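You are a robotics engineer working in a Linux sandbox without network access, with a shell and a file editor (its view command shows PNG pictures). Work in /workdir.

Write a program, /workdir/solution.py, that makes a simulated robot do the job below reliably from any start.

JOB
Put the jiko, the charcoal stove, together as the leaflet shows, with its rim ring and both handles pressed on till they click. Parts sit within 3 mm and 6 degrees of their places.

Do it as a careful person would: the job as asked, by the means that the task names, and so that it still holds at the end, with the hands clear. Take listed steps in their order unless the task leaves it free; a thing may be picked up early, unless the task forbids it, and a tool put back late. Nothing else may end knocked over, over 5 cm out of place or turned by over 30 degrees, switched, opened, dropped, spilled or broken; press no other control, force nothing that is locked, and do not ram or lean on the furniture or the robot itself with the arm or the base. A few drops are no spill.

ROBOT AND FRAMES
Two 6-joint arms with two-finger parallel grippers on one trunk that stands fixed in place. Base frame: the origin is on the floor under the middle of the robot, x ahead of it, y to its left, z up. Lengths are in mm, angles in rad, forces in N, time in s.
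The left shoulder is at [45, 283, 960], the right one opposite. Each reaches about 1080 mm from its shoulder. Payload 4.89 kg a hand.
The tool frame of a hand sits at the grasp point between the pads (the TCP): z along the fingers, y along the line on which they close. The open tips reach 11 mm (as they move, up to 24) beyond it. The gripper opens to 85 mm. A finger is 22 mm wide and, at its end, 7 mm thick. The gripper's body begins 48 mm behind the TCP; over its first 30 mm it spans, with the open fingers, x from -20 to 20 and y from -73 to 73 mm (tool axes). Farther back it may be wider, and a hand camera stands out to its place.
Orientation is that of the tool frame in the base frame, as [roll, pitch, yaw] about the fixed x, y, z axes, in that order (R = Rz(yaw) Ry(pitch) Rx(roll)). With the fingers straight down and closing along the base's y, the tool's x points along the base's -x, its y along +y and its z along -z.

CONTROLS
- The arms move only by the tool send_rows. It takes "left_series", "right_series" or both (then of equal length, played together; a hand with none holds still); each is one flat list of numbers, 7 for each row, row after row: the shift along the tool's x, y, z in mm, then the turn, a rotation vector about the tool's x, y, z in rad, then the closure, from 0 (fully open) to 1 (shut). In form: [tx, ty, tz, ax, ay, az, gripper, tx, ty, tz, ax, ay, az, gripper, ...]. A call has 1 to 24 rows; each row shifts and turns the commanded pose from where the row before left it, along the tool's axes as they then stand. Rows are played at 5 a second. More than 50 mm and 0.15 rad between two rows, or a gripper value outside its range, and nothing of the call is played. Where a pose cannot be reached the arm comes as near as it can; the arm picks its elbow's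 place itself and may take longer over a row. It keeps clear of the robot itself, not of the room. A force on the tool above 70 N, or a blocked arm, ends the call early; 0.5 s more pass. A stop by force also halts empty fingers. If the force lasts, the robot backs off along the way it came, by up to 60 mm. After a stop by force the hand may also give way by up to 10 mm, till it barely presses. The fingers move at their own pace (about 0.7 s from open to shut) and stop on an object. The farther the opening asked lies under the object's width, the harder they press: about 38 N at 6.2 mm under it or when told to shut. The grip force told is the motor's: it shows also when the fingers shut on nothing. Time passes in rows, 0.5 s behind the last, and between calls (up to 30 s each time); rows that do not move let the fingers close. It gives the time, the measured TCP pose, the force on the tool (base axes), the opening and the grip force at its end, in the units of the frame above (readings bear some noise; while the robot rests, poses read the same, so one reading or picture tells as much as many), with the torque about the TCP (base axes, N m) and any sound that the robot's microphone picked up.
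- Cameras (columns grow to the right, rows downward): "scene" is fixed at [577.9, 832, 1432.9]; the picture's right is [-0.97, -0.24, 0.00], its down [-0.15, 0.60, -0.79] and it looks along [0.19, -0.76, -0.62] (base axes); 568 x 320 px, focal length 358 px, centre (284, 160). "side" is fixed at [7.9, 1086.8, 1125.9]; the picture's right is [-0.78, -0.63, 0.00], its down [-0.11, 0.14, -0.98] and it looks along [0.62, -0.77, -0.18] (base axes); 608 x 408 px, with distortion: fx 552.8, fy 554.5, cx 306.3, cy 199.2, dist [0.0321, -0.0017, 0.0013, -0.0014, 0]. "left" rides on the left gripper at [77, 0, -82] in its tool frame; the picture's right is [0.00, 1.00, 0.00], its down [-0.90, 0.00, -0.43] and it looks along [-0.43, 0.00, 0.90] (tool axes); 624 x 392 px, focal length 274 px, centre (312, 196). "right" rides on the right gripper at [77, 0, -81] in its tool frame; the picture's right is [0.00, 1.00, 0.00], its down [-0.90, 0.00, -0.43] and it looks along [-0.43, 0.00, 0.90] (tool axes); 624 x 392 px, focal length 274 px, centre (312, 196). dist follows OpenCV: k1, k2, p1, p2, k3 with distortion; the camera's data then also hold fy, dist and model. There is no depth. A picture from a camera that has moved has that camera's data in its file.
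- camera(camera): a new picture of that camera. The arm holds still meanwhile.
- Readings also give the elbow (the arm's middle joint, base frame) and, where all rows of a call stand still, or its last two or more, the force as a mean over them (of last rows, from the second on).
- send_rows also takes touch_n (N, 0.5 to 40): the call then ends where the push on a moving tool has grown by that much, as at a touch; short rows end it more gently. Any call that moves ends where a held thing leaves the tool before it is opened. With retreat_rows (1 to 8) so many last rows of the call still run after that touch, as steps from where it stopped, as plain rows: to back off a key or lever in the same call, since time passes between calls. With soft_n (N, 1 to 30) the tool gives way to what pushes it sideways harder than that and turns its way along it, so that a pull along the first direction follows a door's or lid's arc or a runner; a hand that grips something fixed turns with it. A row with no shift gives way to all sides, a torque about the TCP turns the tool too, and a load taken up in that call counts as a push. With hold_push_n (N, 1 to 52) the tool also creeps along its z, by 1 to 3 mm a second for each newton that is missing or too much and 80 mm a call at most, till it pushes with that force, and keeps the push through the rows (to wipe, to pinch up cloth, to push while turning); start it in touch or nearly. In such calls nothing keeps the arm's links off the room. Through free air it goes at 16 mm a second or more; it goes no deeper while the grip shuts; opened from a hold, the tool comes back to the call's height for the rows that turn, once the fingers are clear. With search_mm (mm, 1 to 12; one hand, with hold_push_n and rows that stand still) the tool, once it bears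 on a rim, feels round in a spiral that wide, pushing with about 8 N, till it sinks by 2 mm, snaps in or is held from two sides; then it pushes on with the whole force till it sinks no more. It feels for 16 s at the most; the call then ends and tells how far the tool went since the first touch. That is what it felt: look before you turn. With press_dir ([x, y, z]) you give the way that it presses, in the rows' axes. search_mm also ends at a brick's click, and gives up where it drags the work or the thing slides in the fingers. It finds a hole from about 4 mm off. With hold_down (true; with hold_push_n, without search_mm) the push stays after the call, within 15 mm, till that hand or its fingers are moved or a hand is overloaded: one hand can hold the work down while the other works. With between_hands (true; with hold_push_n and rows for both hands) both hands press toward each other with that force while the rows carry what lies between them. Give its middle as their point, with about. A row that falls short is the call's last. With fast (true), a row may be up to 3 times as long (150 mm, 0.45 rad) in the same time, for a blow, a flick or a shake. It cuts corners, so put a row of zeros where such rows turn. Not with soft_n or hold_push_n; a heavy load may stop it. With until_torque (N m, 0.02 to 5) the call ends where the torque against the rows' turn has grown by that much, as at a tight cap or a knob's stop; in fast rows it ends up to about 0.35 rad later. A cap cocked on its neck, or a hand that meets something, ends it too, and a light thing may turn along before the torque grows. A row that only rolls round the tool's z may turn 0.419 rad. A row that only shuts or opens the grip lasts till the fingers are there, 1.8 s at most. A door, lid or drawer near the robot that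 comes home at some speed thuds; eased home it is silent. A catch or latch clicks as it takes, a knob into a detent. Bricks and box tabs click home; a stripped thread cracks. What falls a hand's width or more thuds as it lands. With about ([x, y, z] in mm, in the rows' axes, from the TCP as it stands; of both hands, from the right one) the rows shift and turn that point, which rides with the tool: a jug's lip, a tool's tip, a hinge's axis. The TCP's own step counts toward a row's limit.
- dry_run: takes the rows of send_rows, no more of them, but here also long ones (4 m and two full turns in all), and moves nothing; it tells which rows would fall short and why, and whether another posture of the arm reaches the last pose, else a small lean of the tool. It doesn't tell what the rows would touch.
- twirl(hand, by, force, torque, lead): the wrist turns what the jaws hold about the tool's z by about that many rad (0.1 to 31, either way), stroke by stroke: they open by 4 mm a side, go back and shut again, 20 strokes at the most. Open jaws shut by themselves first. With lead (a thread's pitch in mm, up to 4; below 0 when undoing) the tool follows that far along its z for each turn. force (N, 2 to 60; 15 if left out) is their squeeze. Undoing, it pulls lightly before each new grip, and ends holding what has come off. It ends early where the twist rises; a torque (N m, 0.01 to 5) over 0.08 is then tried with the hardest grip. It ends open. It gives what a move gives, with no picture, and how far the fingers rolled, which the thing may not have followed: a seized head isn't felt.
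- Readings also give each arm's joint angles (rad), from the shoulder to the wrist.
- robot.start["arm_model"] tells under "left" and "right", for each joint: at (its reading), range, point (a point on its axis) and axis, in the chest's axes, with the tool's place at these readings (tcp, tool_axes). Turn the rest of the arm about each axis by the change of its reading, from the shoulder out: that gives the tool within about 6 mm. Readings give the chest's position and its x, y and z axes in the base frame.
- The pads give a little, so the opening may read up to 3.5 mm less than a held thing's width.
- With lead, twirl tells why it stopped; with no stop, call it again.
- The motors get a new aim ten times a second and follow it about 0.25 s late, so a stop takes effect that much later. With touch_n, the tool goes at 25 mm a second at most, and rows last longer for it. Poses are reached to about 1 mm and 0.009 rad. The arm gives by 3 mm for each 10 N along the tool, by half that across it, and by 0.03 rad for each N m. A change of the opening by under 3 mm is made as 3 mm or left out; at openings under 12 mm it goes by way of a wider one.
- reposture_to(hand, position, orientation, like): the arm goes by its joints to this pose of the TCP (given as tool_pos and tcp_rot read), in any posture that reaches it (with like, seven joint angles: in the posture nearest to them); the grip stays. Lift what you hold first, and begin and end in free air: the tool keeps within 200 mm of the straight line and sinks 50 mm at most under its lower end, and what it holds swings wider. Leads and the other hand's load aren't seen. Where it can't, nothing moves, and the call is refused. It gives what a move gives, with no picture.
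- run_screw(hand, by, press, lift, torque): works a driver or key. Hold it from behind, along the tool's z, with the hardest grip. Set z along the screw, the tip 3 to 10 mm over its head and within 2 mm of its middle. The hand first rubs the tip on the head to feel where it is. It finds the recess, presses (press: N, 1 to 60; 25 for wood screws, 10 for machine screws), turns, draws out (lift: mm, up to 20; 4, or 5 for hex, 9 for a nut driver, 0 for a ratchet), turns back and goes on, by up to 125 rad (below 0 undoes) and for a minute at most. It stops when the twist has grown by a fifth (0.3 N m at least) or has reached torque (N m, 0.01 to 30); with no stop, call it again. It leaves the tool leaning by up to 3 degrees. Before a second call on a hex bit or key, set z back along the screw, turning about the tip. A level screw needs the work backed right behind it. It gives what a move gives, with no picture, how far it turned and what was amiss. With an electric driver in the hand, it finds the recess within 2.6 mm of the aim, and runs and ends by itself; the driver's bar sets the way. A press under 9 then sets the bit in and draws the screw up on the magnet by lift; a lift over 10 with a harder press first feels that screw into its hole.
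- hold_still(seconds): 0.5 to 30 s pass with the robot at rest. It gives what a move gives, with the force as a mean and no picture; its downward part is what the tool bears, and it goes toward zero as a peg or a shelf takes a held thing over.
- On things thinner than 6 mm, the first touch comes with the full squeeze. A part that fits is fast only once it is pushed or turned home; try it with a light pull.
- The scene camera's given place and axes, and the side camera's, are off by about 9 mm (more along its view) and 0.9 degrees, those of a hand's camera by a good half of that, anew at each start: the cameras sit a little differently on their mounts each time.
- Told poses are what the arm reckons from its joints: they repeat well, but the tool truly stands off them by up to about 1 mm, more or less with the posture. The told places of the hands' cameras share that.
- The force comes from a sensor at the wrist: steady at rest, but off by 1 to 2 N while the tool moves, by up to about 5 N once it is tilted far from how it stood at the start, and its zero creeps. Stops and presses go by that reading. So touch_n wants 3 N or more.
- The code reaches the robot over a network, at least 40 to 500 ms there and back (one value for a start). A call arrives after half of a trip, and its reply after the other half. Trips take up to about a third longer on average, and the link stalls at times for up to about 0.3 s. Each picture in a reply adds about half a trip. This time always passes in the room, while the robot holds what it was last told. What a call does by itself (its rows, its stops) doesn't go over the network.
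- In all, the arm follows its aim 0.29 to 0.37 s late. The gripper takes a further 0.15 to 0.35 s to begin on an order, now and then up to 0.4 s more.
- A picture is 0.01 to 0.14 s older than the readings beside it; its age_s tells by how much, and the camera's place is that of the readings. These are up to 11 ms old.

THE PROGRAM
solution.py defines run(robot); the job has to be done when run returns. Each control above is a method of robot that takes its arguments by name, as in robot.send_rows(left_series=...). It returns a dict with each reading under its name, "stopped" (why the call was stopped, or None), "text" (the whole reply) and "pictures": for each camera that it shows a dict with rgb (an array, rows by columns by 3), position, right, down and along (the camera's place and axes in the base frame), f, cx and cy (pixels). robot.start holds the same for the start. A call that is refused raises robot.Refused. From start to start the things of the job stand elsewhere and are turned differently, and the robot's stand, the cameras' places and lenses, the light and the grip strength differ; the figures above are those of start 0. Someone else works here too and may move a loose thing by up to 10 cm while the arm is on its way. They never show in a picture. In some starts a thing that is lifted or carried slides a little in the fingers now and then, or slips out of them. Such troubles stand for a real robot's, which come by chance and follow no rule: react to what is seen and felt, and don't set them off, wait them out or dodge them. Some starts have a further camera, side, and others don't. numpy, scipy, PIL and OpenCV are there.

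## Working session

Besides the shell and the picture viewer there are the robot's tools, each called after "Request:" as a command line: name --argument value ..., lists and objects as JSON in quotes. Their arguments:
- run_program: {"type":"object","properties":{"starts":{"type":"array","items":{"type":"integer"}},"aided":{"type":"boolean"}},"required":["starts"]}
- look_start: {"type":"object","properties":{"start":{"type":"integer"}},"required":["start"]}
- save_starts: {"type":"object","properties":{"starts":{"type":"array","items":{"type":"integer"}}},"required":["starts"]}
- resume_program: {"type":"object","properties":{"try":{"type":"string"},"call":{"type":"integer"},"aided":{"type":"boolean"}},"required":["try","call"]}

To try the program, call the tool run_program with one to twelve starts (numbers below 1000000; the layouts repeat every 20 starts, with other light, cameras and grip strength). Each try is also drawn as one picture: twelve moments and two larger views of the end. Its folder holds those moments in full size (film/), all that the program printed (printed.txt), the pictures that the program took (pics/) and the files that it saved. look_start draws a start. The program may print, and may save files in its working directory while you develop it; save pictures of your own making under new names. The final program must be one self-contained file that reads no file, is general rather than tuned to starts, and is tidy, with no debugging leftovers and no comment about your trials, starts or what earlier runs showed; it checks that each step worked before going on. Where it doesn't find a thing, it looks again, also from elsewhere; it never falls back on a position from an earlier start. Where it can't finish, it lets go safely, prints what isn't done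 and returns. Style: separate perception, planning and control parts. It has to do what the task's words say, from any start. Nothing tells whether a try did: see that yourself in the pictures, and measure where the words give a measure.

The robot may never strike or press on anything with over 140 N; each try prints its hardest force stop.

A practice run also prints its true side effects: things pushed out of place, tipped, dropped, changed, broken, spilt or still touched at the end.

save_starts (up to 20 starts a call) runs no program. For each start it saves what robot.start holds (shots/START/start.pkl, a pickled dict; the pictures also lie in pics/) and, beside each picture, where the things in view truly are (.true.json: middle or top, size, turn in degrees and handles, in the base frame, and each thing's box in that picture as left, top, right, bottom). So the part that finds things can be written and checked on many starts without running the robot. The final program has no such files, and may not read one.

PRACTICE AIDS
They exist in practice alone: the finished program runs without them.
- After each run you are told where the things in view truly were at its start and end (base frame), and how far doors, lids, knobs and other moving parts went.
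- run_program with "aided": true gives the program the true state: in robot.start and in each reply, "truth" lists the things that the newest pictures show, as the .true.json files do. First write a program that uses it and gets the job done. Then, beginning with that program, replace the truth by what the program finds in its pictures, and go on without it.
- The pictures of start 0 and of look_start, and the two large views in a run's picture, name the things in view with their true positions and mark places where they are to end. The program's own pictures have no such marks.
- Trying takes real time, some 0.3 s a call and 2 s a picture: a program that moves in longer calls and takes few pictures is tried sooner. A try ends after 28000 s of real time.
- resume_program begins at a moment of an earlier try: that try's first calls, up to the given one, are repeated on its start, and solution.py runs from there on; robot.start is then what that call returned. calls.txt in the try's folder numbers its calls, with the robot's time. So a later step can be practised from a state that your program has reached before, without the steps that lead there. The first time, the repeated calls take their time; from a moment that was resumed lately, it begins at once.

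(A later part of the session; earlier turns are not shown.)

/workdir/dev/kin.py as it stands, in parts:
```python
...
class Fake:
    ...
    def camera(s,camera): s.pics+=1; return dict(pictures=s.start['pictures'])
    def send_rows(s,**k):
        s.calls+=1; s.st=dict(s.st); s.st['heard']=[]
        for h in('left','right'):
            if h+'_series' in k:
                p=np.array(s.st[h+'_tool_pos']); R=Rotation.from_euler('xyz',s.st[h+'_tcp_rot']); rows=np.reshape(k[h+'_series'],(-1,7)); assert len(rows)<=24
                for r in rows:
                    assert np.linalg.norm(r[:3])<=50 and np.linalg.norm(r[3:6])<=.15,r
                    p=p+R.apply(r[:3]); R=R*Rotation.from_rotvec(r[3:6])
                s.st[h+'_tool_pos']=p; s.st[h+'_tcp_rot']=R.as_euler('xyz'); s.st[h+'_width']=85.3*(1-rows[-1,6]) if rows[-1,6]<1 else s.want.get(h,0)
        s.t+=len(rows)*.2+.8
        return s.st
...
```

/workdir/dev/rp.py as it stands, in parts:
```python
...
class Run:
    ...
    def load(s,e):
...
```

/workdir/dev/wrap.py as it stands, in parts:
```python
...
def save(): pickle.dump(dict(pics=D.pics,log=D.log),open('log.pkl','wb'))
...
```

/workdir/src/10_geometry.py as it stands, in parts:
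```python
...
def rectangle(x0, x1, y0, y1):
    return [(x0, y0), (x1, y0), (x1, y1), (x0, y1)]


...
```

View /workdir/runs/029_start1015/film.png

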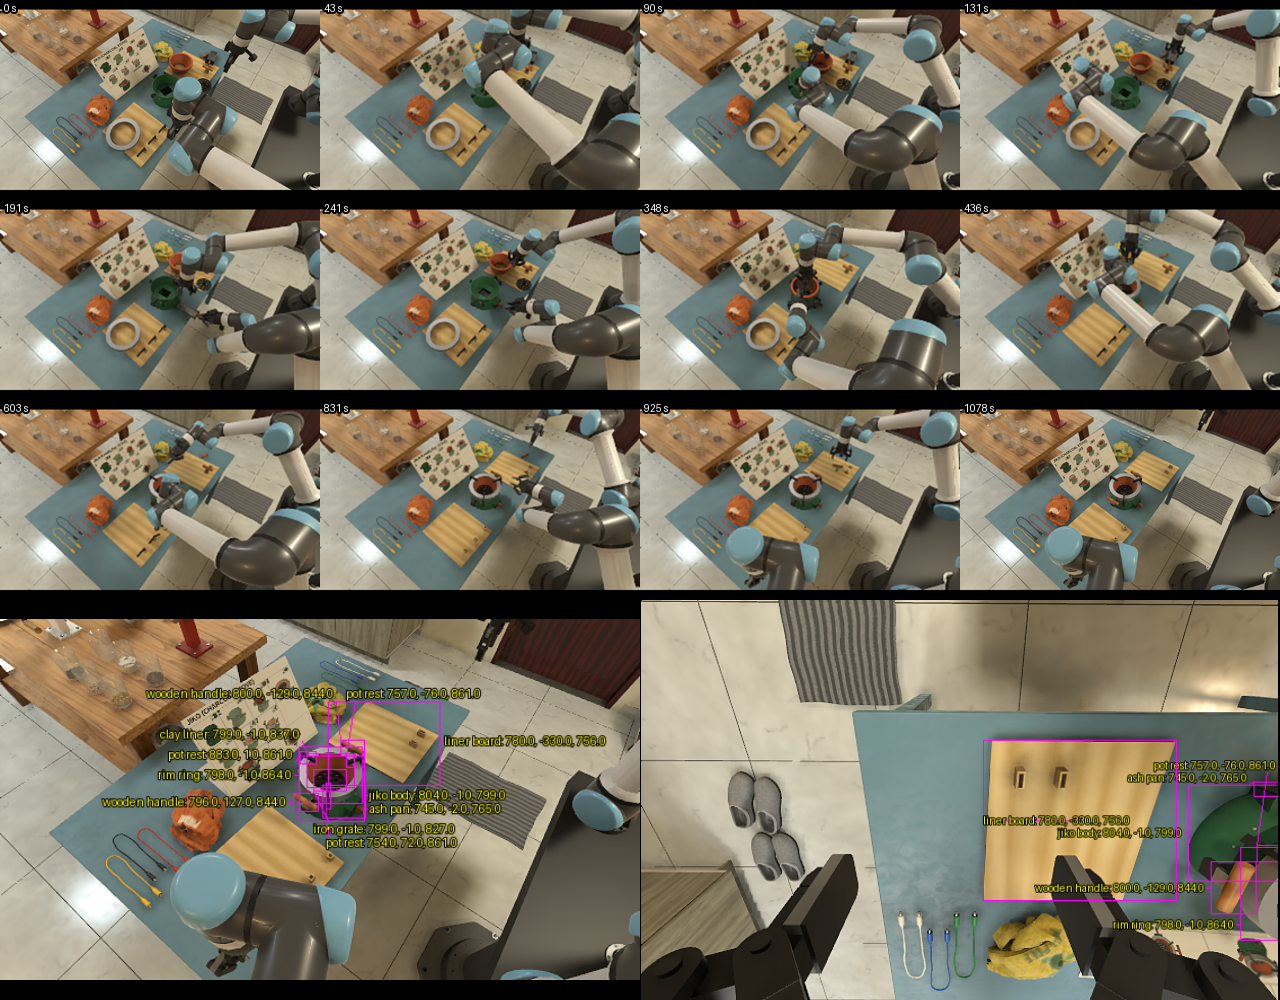

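```bash
cd /workdir; cat > dev/slips.py <<'E'
import glob,os,sys,numpy as np,cv2
# transitions to "fingers shut on nothing", from the hand pictures alone
def feat(f):
    g=cv2.GaussianBlur(cv2.imread(f,0).astype(np.float32),(0,0),1.2)[236:390,262:362]
    return g
ref=None
def run(d,refs):
    t={int(l.split()[0]):float(l.split()[1]) for l in open(d+'/calls.txt') if l[0].isdigit()}
    cam=[int(l.split()[0]) for l in open(d+'/calls.txt') if 'camera' in l]
    fs=sorted([f for f in glob.glob(d+'/pics/*.png') if not os.path.basename(f).startswith('000') and('left' in f or 'right' in f)],key=lambda f:int(os.path.basename(f).split('_')[0]))
    out=[];prev={}
    for f,c in zip(fs,cam):
        side='left' if 'left' in f else 'right'
        g=cv2.GaussianBlur(cv2.imread(f,0).astype(np.float32),(0,0),1.2)[215:392,270:355]
        s=max(cv2.matchTemplate(g,r,cv2.TM_CCOEFF_NORMED).max() for r in refs)
        shut=s>0.8
        if shut and not prev.get(side): out.append((side[0],c,round(t[c]),round(float(s),2),f))
        prev[side]=shut
    return out
import pickle
refs=[]
for name in ('028_start296','028_start301','028_start303','028_start305'):
    d='runs/'+name; L=pickle.load(open(d+'/log.pkl','rb'))
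    fs=sorted([f for f in glob.glob(d+'/pics/*.png') if not os.path.basename(f).startswith('000') and('left' in f or 'right' in f)],key=lambda f:int(os.path.basename(f).split('_')[0]))
    sh=[p for p in L['pics'] if p['arms'][p['side']=='right'][1]<1]
    for p in sh[::3]: refs.append(cv2.GaussianBlur(cv2.imread(fs[p['n']-1],0).astype(np.float32),(0,0),1.2)[248:345,298:326])
res={}
for d in sorted(glob.glob('runs/'+sys.argv[1]+'_*')):
    res[d]=run(d,refs); print(d,[o[:4] for o in res[d]])
pickle.dump(res,open('/tmp/slips.pkl','wb'))
E
python dev/slips.py 028; echo; python dev/slips.py 029
python - <<'E'
from PIL import Image,ImageDraw
import glob
ds=sorted(glob.glob('/workdir/runs/029_*')); M=Image.new('RGB',(568*3,320*4))
for i,d in enumerate(ds):
    im=Image.open(sorted(glob.glob(d+'/film/11_*'))[0]).convert('RGB').resize((568,320)); ImageDraw.Draw(im).text((4,4),d[-4:],fill='yellow'); M.paste(im,(i%3*568,i//3*320))
M.save('/workdir/ends.png')
E
```

```text
runs/028_start296 [('r', 2, 0, 0.8), ('l', 4, 3, 0.83), ('l', 14, 21, 0.87), ('r', 20, 31, 0.8), ('r', 52, 115, 0.88), ('r', 62, 136, 0.81), ('r', 83, 175, 0.83), ('r', 91, 191, 0.83), ('r', 124, 251, 0.86), ('l', 135, 276, 0.87), ('l', 158, 318, 0.83), ('l', 162, 326, 0.85), ('r', 174, 351, 0.81), ('l', 189, 375, 0.83), ('r', 190, 375, 0.81), ('l', 210, 415, 1.0), ('l', 270, 521, 0.96), ('l', 310, 597, 0.94), ('l', 374, 733, 0.83), ('r', 399, 780, 0.82), ('r', 416, 812, 0.99), ('l', 451, 883, 0.91)]
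runs/028_start297 [('l', 1, 0, 0.85), ('l', 14, 22, 0.85), ('l', 45, 104, 0.82), ('r', 53, 117, 0.88), ('r', 82, 172, 0.81), ('r', 105, 223, 0.85), ('r', 109, 233, 0.86), ('r', 156, 327, 0.87), ('r', 207, 416, 0.8), ('l', 237, 474, 0.95), ('r', 238, 474, 0.94), ('r', 255, 508, 0.89), ('r', 277, 548, 0.8), ('r', 291, 574, 0.94), ('r', 327, 644, 0.91), ('r', 348, 684, 0.87), ('r', 352, 692, 0.85), ('r', 389, 768, 0.87), ('r', 414, 806, 0.81), ('r', 436, 849, 0.8)]
runs/028_start298 [('l', 1, 0, 0.84), ('l', 14, 24, 0.87), ('r', 54, 135, 0.83), ('r', 89, 215, 0.82), ('r', 93, 224, 0.81), ('r', 97, 234, 0.87), ('r', 127, 294, 0.85), ('r', 142, 325, 0.85), ('l', 143, 325, 0.85), ('l', 166, 377, 0.84), ('l', 182, 419, 0.85), ('r', 211, 475, 0.82), ('l', 229, 516, 0.97), ('r', 230, 516, 0.97), ('l', 285, 644, 0.82), ('l', 310, 699, 0.86), ('l', 323, 725, 0.85), ('r', 367, 830, 0.83), ('l', 406, 916, 0.82), ('r', 413, 930, 0.87), ('r', 482, 1076, 0.8)]
runs/028_start299 [('l', 14, 23, 0.88), ('r', 31, 80, 0.88), ('r', 92, 217, 0.84), ('r', 96, 228, 0.83), ('l', 115, 267, 0.88), ('r', 126, 289, 0.82), ('r', 140, 316, 0.95), ('l', 181, 406, 0.8), ('r', 195, 436, 0.81), ('l', 224, 495, 0.99), ('r', 225, 495, 0.98), ('l', 243, 533, 0.88), ('l', 286, 638, 0.85), ('r', 378, 830, 0.82), ('l', 400, 868, 0.82), ('r', 407, 882, 0.84), ('l', 462, 994, 0.85)]
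runs/028_start300 [('l', 4, 2, 0.82), ('l', 14, 20, 0.86), ('r', 56, 122, 0.84), ('l', 73, 153, 0.87), ('r', 87, 185, 0.83), ('r', 95, 201, 0.82), ('l', 113, 237, 0.88), ('r', 130, 264, 0.87), ('l', 144, 292, 0.81), ('l', 175, 353, 0.87), ('r', 187, 375, 0.85), ('r', 194, 385, 0.81), ('l', 218, 430, 0.97), ('l', 248, 489, 0.81), ('l', 281, 540, 0.83), ('l', 294, 564, 0.85), ('l', 322, 616, 0.81), ('r', 406, 760, 0.87), ('r', 414, 777, 0.86), ('l', 438, 824, 0.91)]
runs/028_start301 [('l', 1, 0, 0.86), ('l', 14, 21, 0.86), ('r', 30, 75, 0.82), ('r', 71, 159, 0.82), ('r', 88, 200, 0.82), ('r', 98, 222, 0.81), ('l', 112, 245, 0.81), ('l', 137, 293, 0.84), ('l', 153, 325, 0.81), ('l', 158, 340, 0.82), ('l', 186, 391, 0.8), ('r', 212, 458, 0.98), ('l', 231, 496, 0.95), ('l', 258, 546, 0.92), ('l', 271, 572, 0.82), ('l', 297, 628, 0.85), ('l', 312, 662, 0.84), ('l', 364, 770, 0.84), ('r', 379, 795, 0.8), ('r', 383, 802, 0.83), ('r', 398, 833, 0.99), ('l', 405, 852, 0.85)]
runs/028_start302 [('l', 1, 0, 0.85), ('l', 14, 21, 0.85), ('r', 18, 26, 0.83), ('r', 53, 124, 0.82), ('l', 65, 146, 0.87), ('r', 96, 208, 0.82), ('l', 114, 244, 0.88), ('r', 160, 331, 0.8), ('l', 162, 336, 0.84), ('l', 167, 348, 0.82), ('r', 188, 387, 0.88), ('l', 215, 443, 0.99), ('r', 216, 443, 0.95), ('l', 235, 483, 0.86), ('l', 276, 566, 0.85), ('r', 335, 683, 0.8), ('r', 343, 701, 0.84), ('r', 369, 758, 0.8), ('r', 396, 803, 0.87), ('r', 400, 811, 0.83), ('r', 431, 873, 0.81), ('r', 458, 920, 0.85)]
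runs/028_start303 [('l', 14, 22, 0.86), ('r', 65, 148, 0.9), ('l', 90, 195, 0.8), ('r', 100, 218, 0.84), ('r', 136, 283, 0.86), ('r', 165, 339, 0.84), ('l', 173, 362, 0.85), ('r', 194, 401, 0.85), ('l', 201, 414, 0.85), ('r', 229, 488, 0.98), ('l', 289, 607, 0.99), ('l', 305, 638, 0.84), ('l', 343, 717, 0.83), ('r', 390, 816, 0.82), ('l', 400, 832, 0.91), ('r', 423, 886, 0.85), ('l', 456, 952, 0.89), ('r', 486, 1005, 0.82)]
runs/028_start304 [('l', 4, 4, 0.87), ('l', 14, 23, 0.86), ('r', 20, 34, 0.8), ('r', 46, 112, 0.84), ('r', 73, 170, 0.83), ('r', 77, 178, 0.83), ('l', 92, 208, 0.86), ('r', 97, 219, 0.81), ('r', 120, 279, 0.83), ('l', 150, 335, 0.83), ('r', 152, 339, 0.82), ('r', 165, 370, 0.82), ('l', 192, 423, 0.84), ('r', 225, 490, 0.82), ('l', 245, 530, 0.95), ('l', 263, 561, 0.88), ('l', 310, 661, 0.84), ('l', 345, 739, 0.81), ('r', 378, 803, 0.81), ('l', 392, 837, 0.82), ('r', 412, 872, 0.84), ('l', 469, 985, 0.83)]
runs/028_start305 [('l', 4, 2, 0.84), ('l', 14, 20, 0.86), ('r', 54, 121, 0.89), ('l', 74, 162, 0.8), ('r', 96, 215, 0.83), ('l', 115, 250, 0.93), ('l', 168, 346, 0.85), ('r', 190, 388, 0.92), ('l', 221, 447, 1.0), ('l', 265, 530, 0.88), ('l', 280, 560, 0.83), ('l', 319, 630, 0.81), ('r', 365, 720, 0.81), ('r', 388, 754, 0.81), ('r', 394, 765, 0.82), ('l', 450, 864, 0.82)]
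runs/028_start306 [('r', 2, 0, 0.84), ('l', 4, 2, 0.84), ('l', 14, 20, 0.86), ('r', 18, 26, 0.8), ('r', 49, 115, 0.84), ('l', 89, 198, 0.8), ('r', 96, 214, 0.85), ('l', 133, 284, 0.86), ('l', 161, 335, 0.86), ('l', 168, 355, 0.84), ('r', 194, 409, 0.81), ('l', 219, 456, 0.97), ('l', 264, 538, 0.83), ('l', 277, 564, 0.87), ('l', 314, 633, 0.87), ('l', 359, 723, 0.83), ('r', 380, 760, 0.86), ('l', 409, 829, 0.84), ('r', 412, 834, 0.82), ('l', 432, 866, 0.85), ('l', 440, 886, 0.84)]
runs/028_start307 [('r', 2, 0, 0.82), ('l', 14, 22, 0.87), ('r', 48, 109, 0.81), ('r', 53, 118, 0.84), ('l', 64, 141, 0.83), ('r', 94, 208, 0.82), ('l', 113, 244, 0.89), ('r', 126, 266, 0.84), ('r', 130, 274, 0.81), ('r', 144, 308, 0.81), ('l', 161, 338, 0.8), ('l', 168, 351, 0.82), ('r', 191, 398, 0.86), ('l', 221, 457, 0.98), ('r', 222, 457, 0.97), ('l', 240, 491, 0.85), ('l', 279, 580, 0.81), ('l', 302, 626, 0.82), ('r', 333, 683, 0.81), ('r', 399, 819, 0.84), ('l', 438, 900, 0.86), ('r', 441, 906, 0.87), ('r', 467, 951, 0.86)]

runs/029_start1008 [('l', 1, 0, 0.86), ('l', 6, 8, 0.82), ('l', 14, 24, 0.86), ('r', 52, 130, 0.89), ('l', 71, 169, 0.86), ('r', 85, 199, 0.83), ('r', 89, 209, 0.84), ('r', 94, 222, 0.85), ('l', 113, 256, 0.88), ('r', 128, 286, 0.82), ('r', 138, 307, 0.8), ('l', 164, 366, 0.83), ('r', 186, 416, 0.84), ('l', 216, 500, 0.94), ('r', 217, 500, 0.98), ('l', 245, 569, 0.81), ('l', 274, 625, 0.84), ('r', 313, 712, 0.87), ('l', 325, 738, 0.82), ('r', 340, 769, 0.88), ('r', 383, 859, 0.85), ('l', 420, 948, 0.86), ('r', 451, 1006, 0.84)]
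runs/029_start1009 [('r', 2, 0, 0.81), ('l', 12, 16, 0.81), ('r', 20, 30, 0.83), ('r', 48, 108, 0.86), ('r', 54, 124, 0.88), ('r', 101, 221, 0.91), ('l', 105, 230, 0.92), ('l', 159, 328, 0.84), ('l', 166, 348, 0.85), ('l', 221, 469, 0.94), ('r', 222, 469, 0.97), ('l', 243, 515, 0.81), ('l', 263, 543, 0.81), ('l', 277, 571, 0.82), ('l', 313, 646, 0.81), ('l', 332, 681, 0.85), ('l', 344, 704, 0.82), ('r', 388, 790, 0.8), ('r', 414, 830, 0.87), ('r', 431, 862, 0.96), ('r', 449, 900, 0.96), ('r', 462, 927, 0.83), ('l', 504, 1010, 0.83)]
runs/029_start1010 [('l', 1, 0, 0.87), ('r', 2, 0, 0.81), ('l', 14, 20, 0.86), ('r', 20, 29, 0.82), ('r', 91, 196, 0.81), ('r', 99, 213, 0.82), ('r', 126, 259, 0.88), ('l', 161, 323, 0.81), ('l', 177, 361, 0.83), ('r', 178, 361, 0.86), ('l', 220, 453, 0.97), ('r', 221, 453, 0.97), ('l', 262, 534, 0.83), ('l', 276, 558, 0.84), ('l', 295, 595, 0.82), ('l', 302, 606, 0.84), ('l', 357, 720, 0.89)]
runs/029_start1011 [('l', 76, 155, 0.89), ('r', 97, 204, 0.85), ('l', 115, 234, 0.87), ('r', 128, 257, 0.86), ('l', 151, 304, 0.93), ('l', 171, 347, 0.81), ('l', 175, 354, 0.81), ('r', 192, 392, 0.81), ('r', 198, 400, 0.81), ('l', 223, 453, 0.98), ('r', 224, 453, 0.98), ('l', 241, 482, 0.97), ('l', 265, 527, 0.83), ('l', 280, 553, 0.93), ('l', 315, 618, 0.93), ('r', 352, 690, 0.85), ('l', 365, 718, 0.82), ('r', 378, 736, 0.81), ('r', 384, 747, 0.8), ('l', 446, 864, 0.8)]
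runs/029_start1012 [('l', 4, 4, 0.81), ('l', 14, 23, 0.89), ('r', 53, 120, 0.82), ('r', 99, 216, 0.82), ('r', 121, 259, 0.83), ('l', 148, 312, 0.92), ('r', 180, 380, 0.82), ('l', 213, 466, 0.95), ('r', 214, 466, 0.99), ('r', 232, 504, 0.9), ('l', 272, 593, 0.92), ('r', 310, 672, 0.8), ('l', 314, 683, 0.88), ('r', 333, 714, 0.81), ('r', 347, 741, 0.84), ('l', 371, 793, 0.83), ('l', 429, 918, 0.87), ('r', 454, 960, 0.81), ('r', 460, 972, 0.81)]
runs/029_start1013 [('l', 1, 0, 0.85), ('l', 6, 9, 0.81), ('l', 14, 27, 0.86), ('r', 20, 39, 0.81), ('r', 88, 228, 0.81), ('r', 97, 253, 0.83), ('r', 123, 309, 0.86), ('r', 186, 466, 0.82), ('l', 197, 487, 0.82), ('l', 273, 661, 0.85), ('l', 314, 752, 0.84), ('l', 365, 875, 0.83), ('l', 432, 1020, 0.8)]
runs/029_start1014 [('l', 1, 0, 0.81), ('l', 14, 23, 0.87), ('r', 66, 153, 0.81), ('r', 77, 179, 0.84), ('r', 107, 242, 0.8), ('r', 115, 262, 0.8), ('l', 133, 302, 0.88), ('r', 145, 325, 0.82), ('r', 165, 372, 0.87), ('l', 169, 382, 0.87), ('l', 249, 547, 0.99), ('r', 250, 547, 0.98), ('l', 276, 604, 0.82), ('l', 292, 648, 0.86), ('l', 313, 693, 0.82), ('r', 354, 782, 0.81), ('l', 366, 805, 0.85), ('r', 371, 814, 0.84), ('r', 423, 916, 0.83), ('r', 437, 948, 0.98), ('r', 455, 988, 0.95), ('r', 475, 1034, 0.81), ('l', 515, 1112, 0.85)]
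runs/029_start1015 [('l', 1, 0, 0.84), ('l', 6, 7, 0.82), ('l', 14, 22, 0.87), ('r', 31, 77, 0.82), ('l', 34, 81, 0.81), ('r', 58, 129, 0.82), ('l', 69, 149, 0.91), ('r', 109, 229, 0.82), ('l', 138, 287, 0.83), ('r', 145, 298, 0.92), ('r', 160, 337, 0.83), ('l', 168, 348, 0.81), ('r', 199, 413, 0.8), ('l', 233, 477, 0.95), ('r', 234, 477, 0.95), ('l', 279, 561, 0.81), ('l', 292, 584, 0.88), ('l', 310, 619, 0.87), ('l', 346, 687, 0.86), ('r', 434, 852, 0.84), ('r', 461, 912, 0.97), ('l', 500, 994, 0.9), ('l', 525, 1051, 0.85)]
runs/029_start1016 [('r', 2, 1, 0.85), ('l', 4, 4, 0.84), ('l', 14, 24, 0.88), ('r', 53, 141, 0.88), ('r', 85, 216, 0.83), ('r', 94, 239, 0.87), ('l', 132, 327, 0.86), ('l', 160, 385, 0.86), ('l', 167, 404, 0.82), ('r', 187, 448, 0.81), ('l', 219, 532, 0.96), ('l', 236, 570, 0.83), ('l', 264, 630, 0.83), ('l', 278, 659, 0.82), ('l', 312, 738, 0.82), ('l', 330, 780, 0.82), ('r', 399, 932, 0.85), ('l', 453, 1044, 0.82)]
runs/029_start1017 [('l', 8, 14, 0.8), ('l', 14, 28, 0.82), ('r', 53, 138, 0.88), ('r', 71, 180, 0.81), ('r', 92, 237, 0.87), ('r', 133, 331, 0.86), ('r', 143, 354, 0.81), ('r', 186, 451, 0.81), ('r', 198, 481, 0.85), ('l', 215, 525, 0.98), ('r', 274, 663, 0.82), ('r', 314, 757, 0.82), ('r', 337, 809, 0.88), ('r', 341, 819, 0.87), ('r', 357, 860, 0.95), ('r', 379, 914, 0.87), ('r', 421, 1001, 0.96), ('r', 465, 1107, 0.82)]
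```

View /workdir/ends.png

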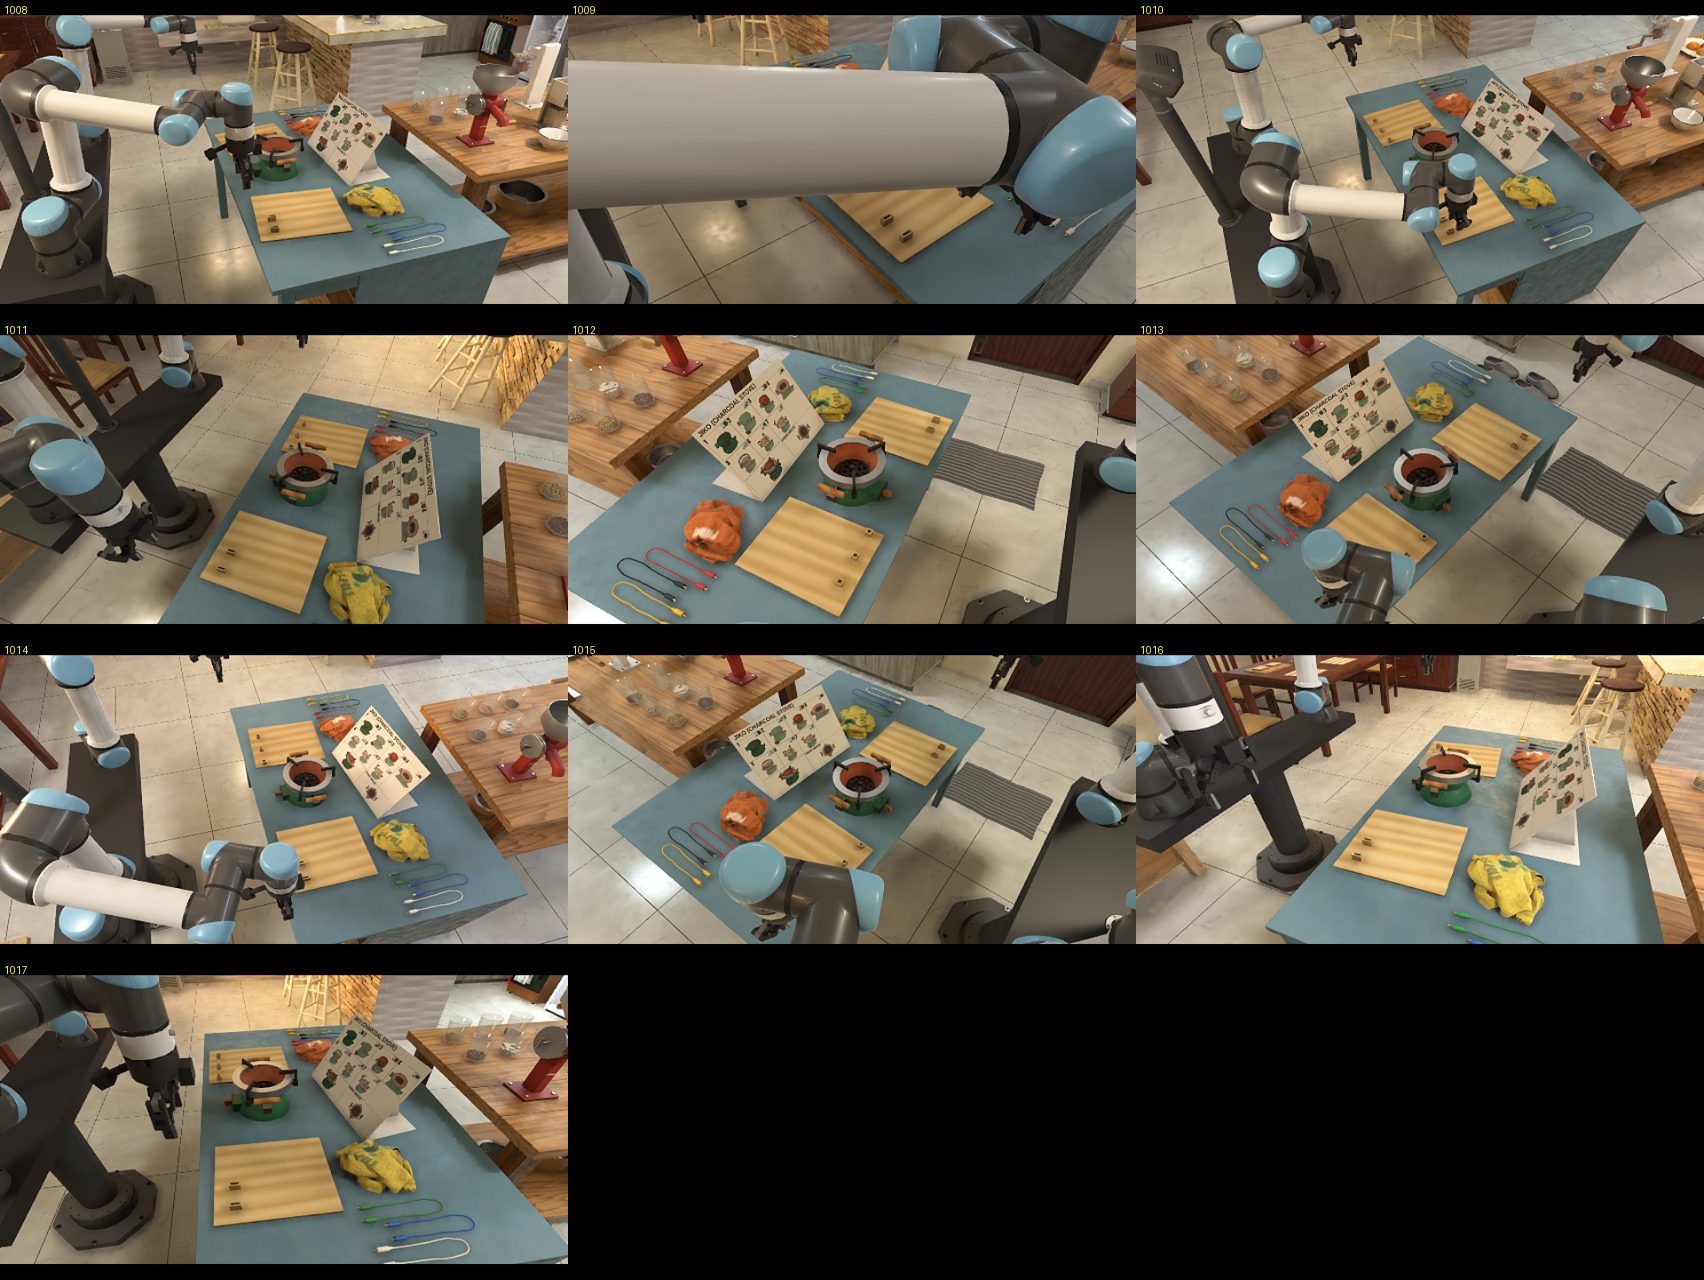

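```bash
cd /workdir; sed -i 's/shut=s>0.8/shut=s>(0.88 if prev.get(side) else 0.93)/' dev/slips.py; python dev/slips.py 028 | cut -c1-220; echo; python dev/slips.py 029; python - <<'E'
import pickle
from PIL import Image,ImageDraw
res=pickle.load(open('/tmp/slips.pkl','rb')); L=[(d[-4:],o) for d in res for o in res[d]]
W,H=312,196; M=Image.new('RGB',(W*6,H*((len(L)+5)//6)))
for i,(n,o) in enumerate(L):
    im=Image.open(o[4]).convert('RGB').resize((W,H)); dr=ImageDraw.Draw(im); dr.rectangle((0,0,110,12),fill='black'); dr.text((2,0),f'{n} {o[0]} {o[1]}',fill='yellow'); M.paste(im,(i%6*W,i//6*H))
M.save('/workdir/shut.png')
E
```

```text
runs/028_start296 [('l', 30, 76, 0.93), ('l', 63, 136, 0.95), ('l', 210, 415, 1.0), ('r', 211, 415, 1.0), ('l', 270, 521, 0.96), ('l', 310, 597, 0.94), ('r', 416, 812, 0.99)]
runs/028_start297 [('l', 237, 474, 0.95), ('r', 238, 474, 0.94), ('r', 291, 574, 0.94)]
runs/028_start298 [('l', 229, 516, 0.97), ('r', 230, 516, 0.97)]
runs/028_start299 [('r', 48, 114, 0.94), ('r', 103, 241, 0.97), ('r', 140, 316, 0.95), ('l', 224, 495, 0.99), ('r', 225, 495, 0.98), ('r', 323, 714, 0.97)]
runs/028_start300 [('l', 218, 430, 0.97), ('r', 219, 430, 0.98)]
runs/028_start301 [('l', 211, 458, 1.0), ('r', 212, 458, 0.98), ('l', 231, 496, 0.95), ('l', 275, 586, 0.94), ('r', 398, 833, 0.99)]
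runs/028_start302 [('l', 215, 443, 0.99), ('r', 216, 443, 0.95), ('l', 265, 545, 0.96)]
runs/028_start303 [('l', 228, 488, 1.0), ('r', 229, 488, 0.98), ('l', 289, 607, 0.99), ('l', 347, 732, 0.94), ('r', 425, 891, 0.94)]
runs/028_start304 [('l', 245, 530, 0.95), ('r', 246, 531, 0.97)]
runs/028_start305 [('r', 64, 143, 0.94), ('l', 221, 447, 1.0), ('r', 222, 447, 0.96), ('l', 241, 484, 0.94)]
runs/028_start306 [('l', 219, 456, 0.97), ('r', 220, 456, 0.98), ('l', 237, 488, 0.95), ('l', 281, 576, 0.96), ('l', 318, 642, 0.94)]
runs/028_start307 [('l', 221, 457, 0.98), ('r', 222, 457, 0.97)]

runs/029_start1008 [('l', 216, 500, 0.94), ('r', 217, 500, 0.98)]
runs/029_start1009 [('r', 69, 154, 0.93), ('l', 221, 469, 0.94), ('r', 222, 469, 0.97), ('l', 281, 579, 0.96), ('r', 431, 862, 0.96), ('r', 449, 900, 0.96)]
runs/029_start1010 [('l', 220, 453, 0.97), ('r', 221, 453, 0.97)]
runs/029_start1011 [('l', 223, 453, 0.98), ('r', 224, 453, 0.98), ('l', 241, 482, 0.97), ('l', 280, 553, 0.93), ('l', 315, 618, 0.93)]
runs/029_start1012 [('l', 74, 161, 0.95), ('l', 213, 466, 0.95), ('r', 214, 466, 0.99), ('l', 276, 607, 0.96)]
runs/029_start1013 [('l', 215, 531, 0.95), ('r', 216, 532, 0.94)]
runs/029_start1014 [('l', 249, 547, 0.99), ('r', 250, 547, 0.98), ('l', 320, 710, 0.93), ('r', 437, 948, 0.98), ('r', 455, 988, 0.95)]
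runs/029_start1015 [('l', 233, 477, 0.95), ('r', 234, 477, 0.95), ('l', 296, 593, 0.95), ('l', 317, 635, 0.94), ('l', 350, 696, 0.94), ('r', 440, 869, 0.96), ('r', 461, 912, 0.97)]
runs/029_start1016 [('l', 219, 532, 0.96), ('r', 220, 532, 0.97)]
runs/029_start1017 [('l', 215, 525, 0.98), ('r', 216, 526, 0.96), ('r', 357, 860, 0.95), ('r', 421, 1001, 0.96)]
```

View /workdir/shut.png

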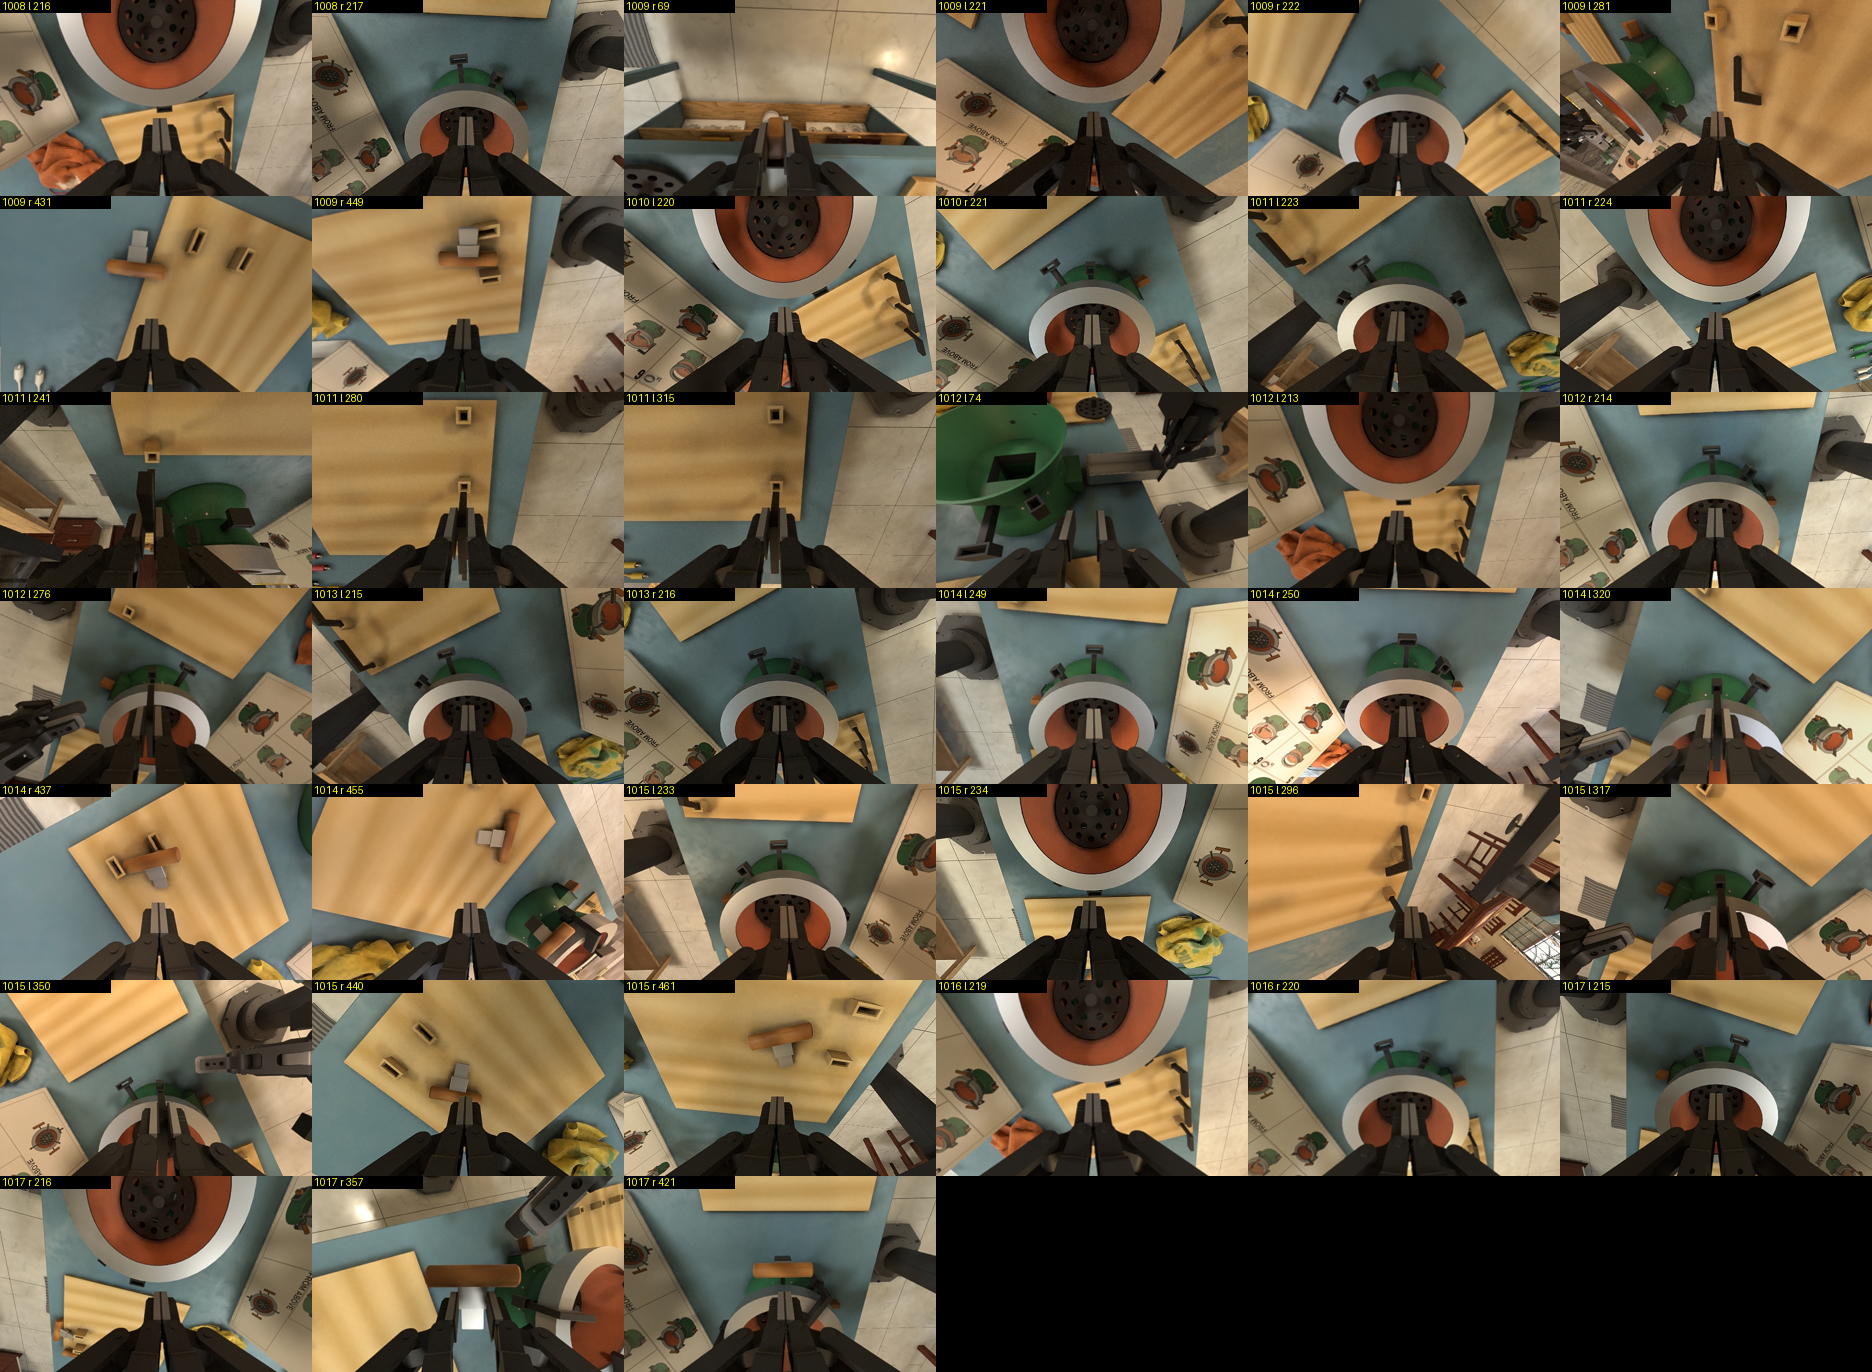

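```bash
cd /workdir; cat > dev/seq.py <<'E'
import glob,os,sys
from PIL import Image,ImageDraw
L=[]
for name,a,b in zip(*[iter(sys.argv[1:])]*3):
    d='runs/'+name
    cam=[int(l.split()[0]) for l in open(d+'/calls.txt') if 'camera' in l]
    fs=sorted([f for f in glob.glob(d+'/pics/*.png') if not os.path.basename(f).startswith('000') and('left' in f or 'right' in f)],key=lambda f:int(os.path.basename(f).split('_')[0]))
    L+=[(f'{name[-4:]} {c} '+('l' if 'left' in f else 'r'),f) for f,c in zip(fs,cam) if int(a)<=c<=int(b)]
    while len(L)%6: L.append(None)
W,H=312,196; M=Image.new('RGB',(W*6,H*(len(L)//6)))
for i,x in enumerate(L):
    if x:
        im=Image.open(x[1]).convert('RGB').resize((W,H)); dr=ImageDraw.Draw(im); dr.rectangle((0,0,80,12),fill='black'); dr.text((2,0),x[0],fill='yellow'); M.paste(im,(i%6*W,i//6*H))
M.save('seq.png')
E
python dev/seq.py 029_start1009 410 472 029_start1014 418 476 029_start1015 420 484; sed -n 416,470p runs/029_start1009/calls.txt | tr '\n' ';' | sed 's/send_rows/m/g; s/camera/C/g'
```

```text
416 833.6 s C;417 838.0 s m;418 838.1 s C;419 840.5 s m;420 841.5 s m;421 842.6 s m;422 843.8 s m;423 845.9 s m;424 847.8 s m;425 850.5 s m;426 850.6 s C;427 853.5 s m;428 855.0 s m;429 860.1 s m;430 861.6 s m;431 861.8 s C;432 865.3 s m;433 865.5 s C;434 868.5 s m;435 868.6 s C;436 872.0 s m;437 872.1 s C;438 877.1 s m;439 880.6 s m;440 880.8 s C;441 883.1 s m;442 885.2 s m;443 887.1 s m;444 889.9 s m;445 890.0 s C;446 893.8 s m;447 897.8 s m;448 899.8 s m;449 899.9 s C;450 903.5 s m;451 903.6 s C;452 906.8 s m;453 912.3 s m;454 915.2 s m;455 915.3 s C;456 917.7 s m;457 918.8 s m;458 919.9 s m;459 922.0 s m;460 923.9 s m;461 926.5 s m;462 926.7 s C;463 930.4 s m;464 932.3 s m;465 937.9 s m;466 942.6 s m;467 942.7 s C;468 942.9 s C;469 945.4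 s m;470 947.5 s m;
```

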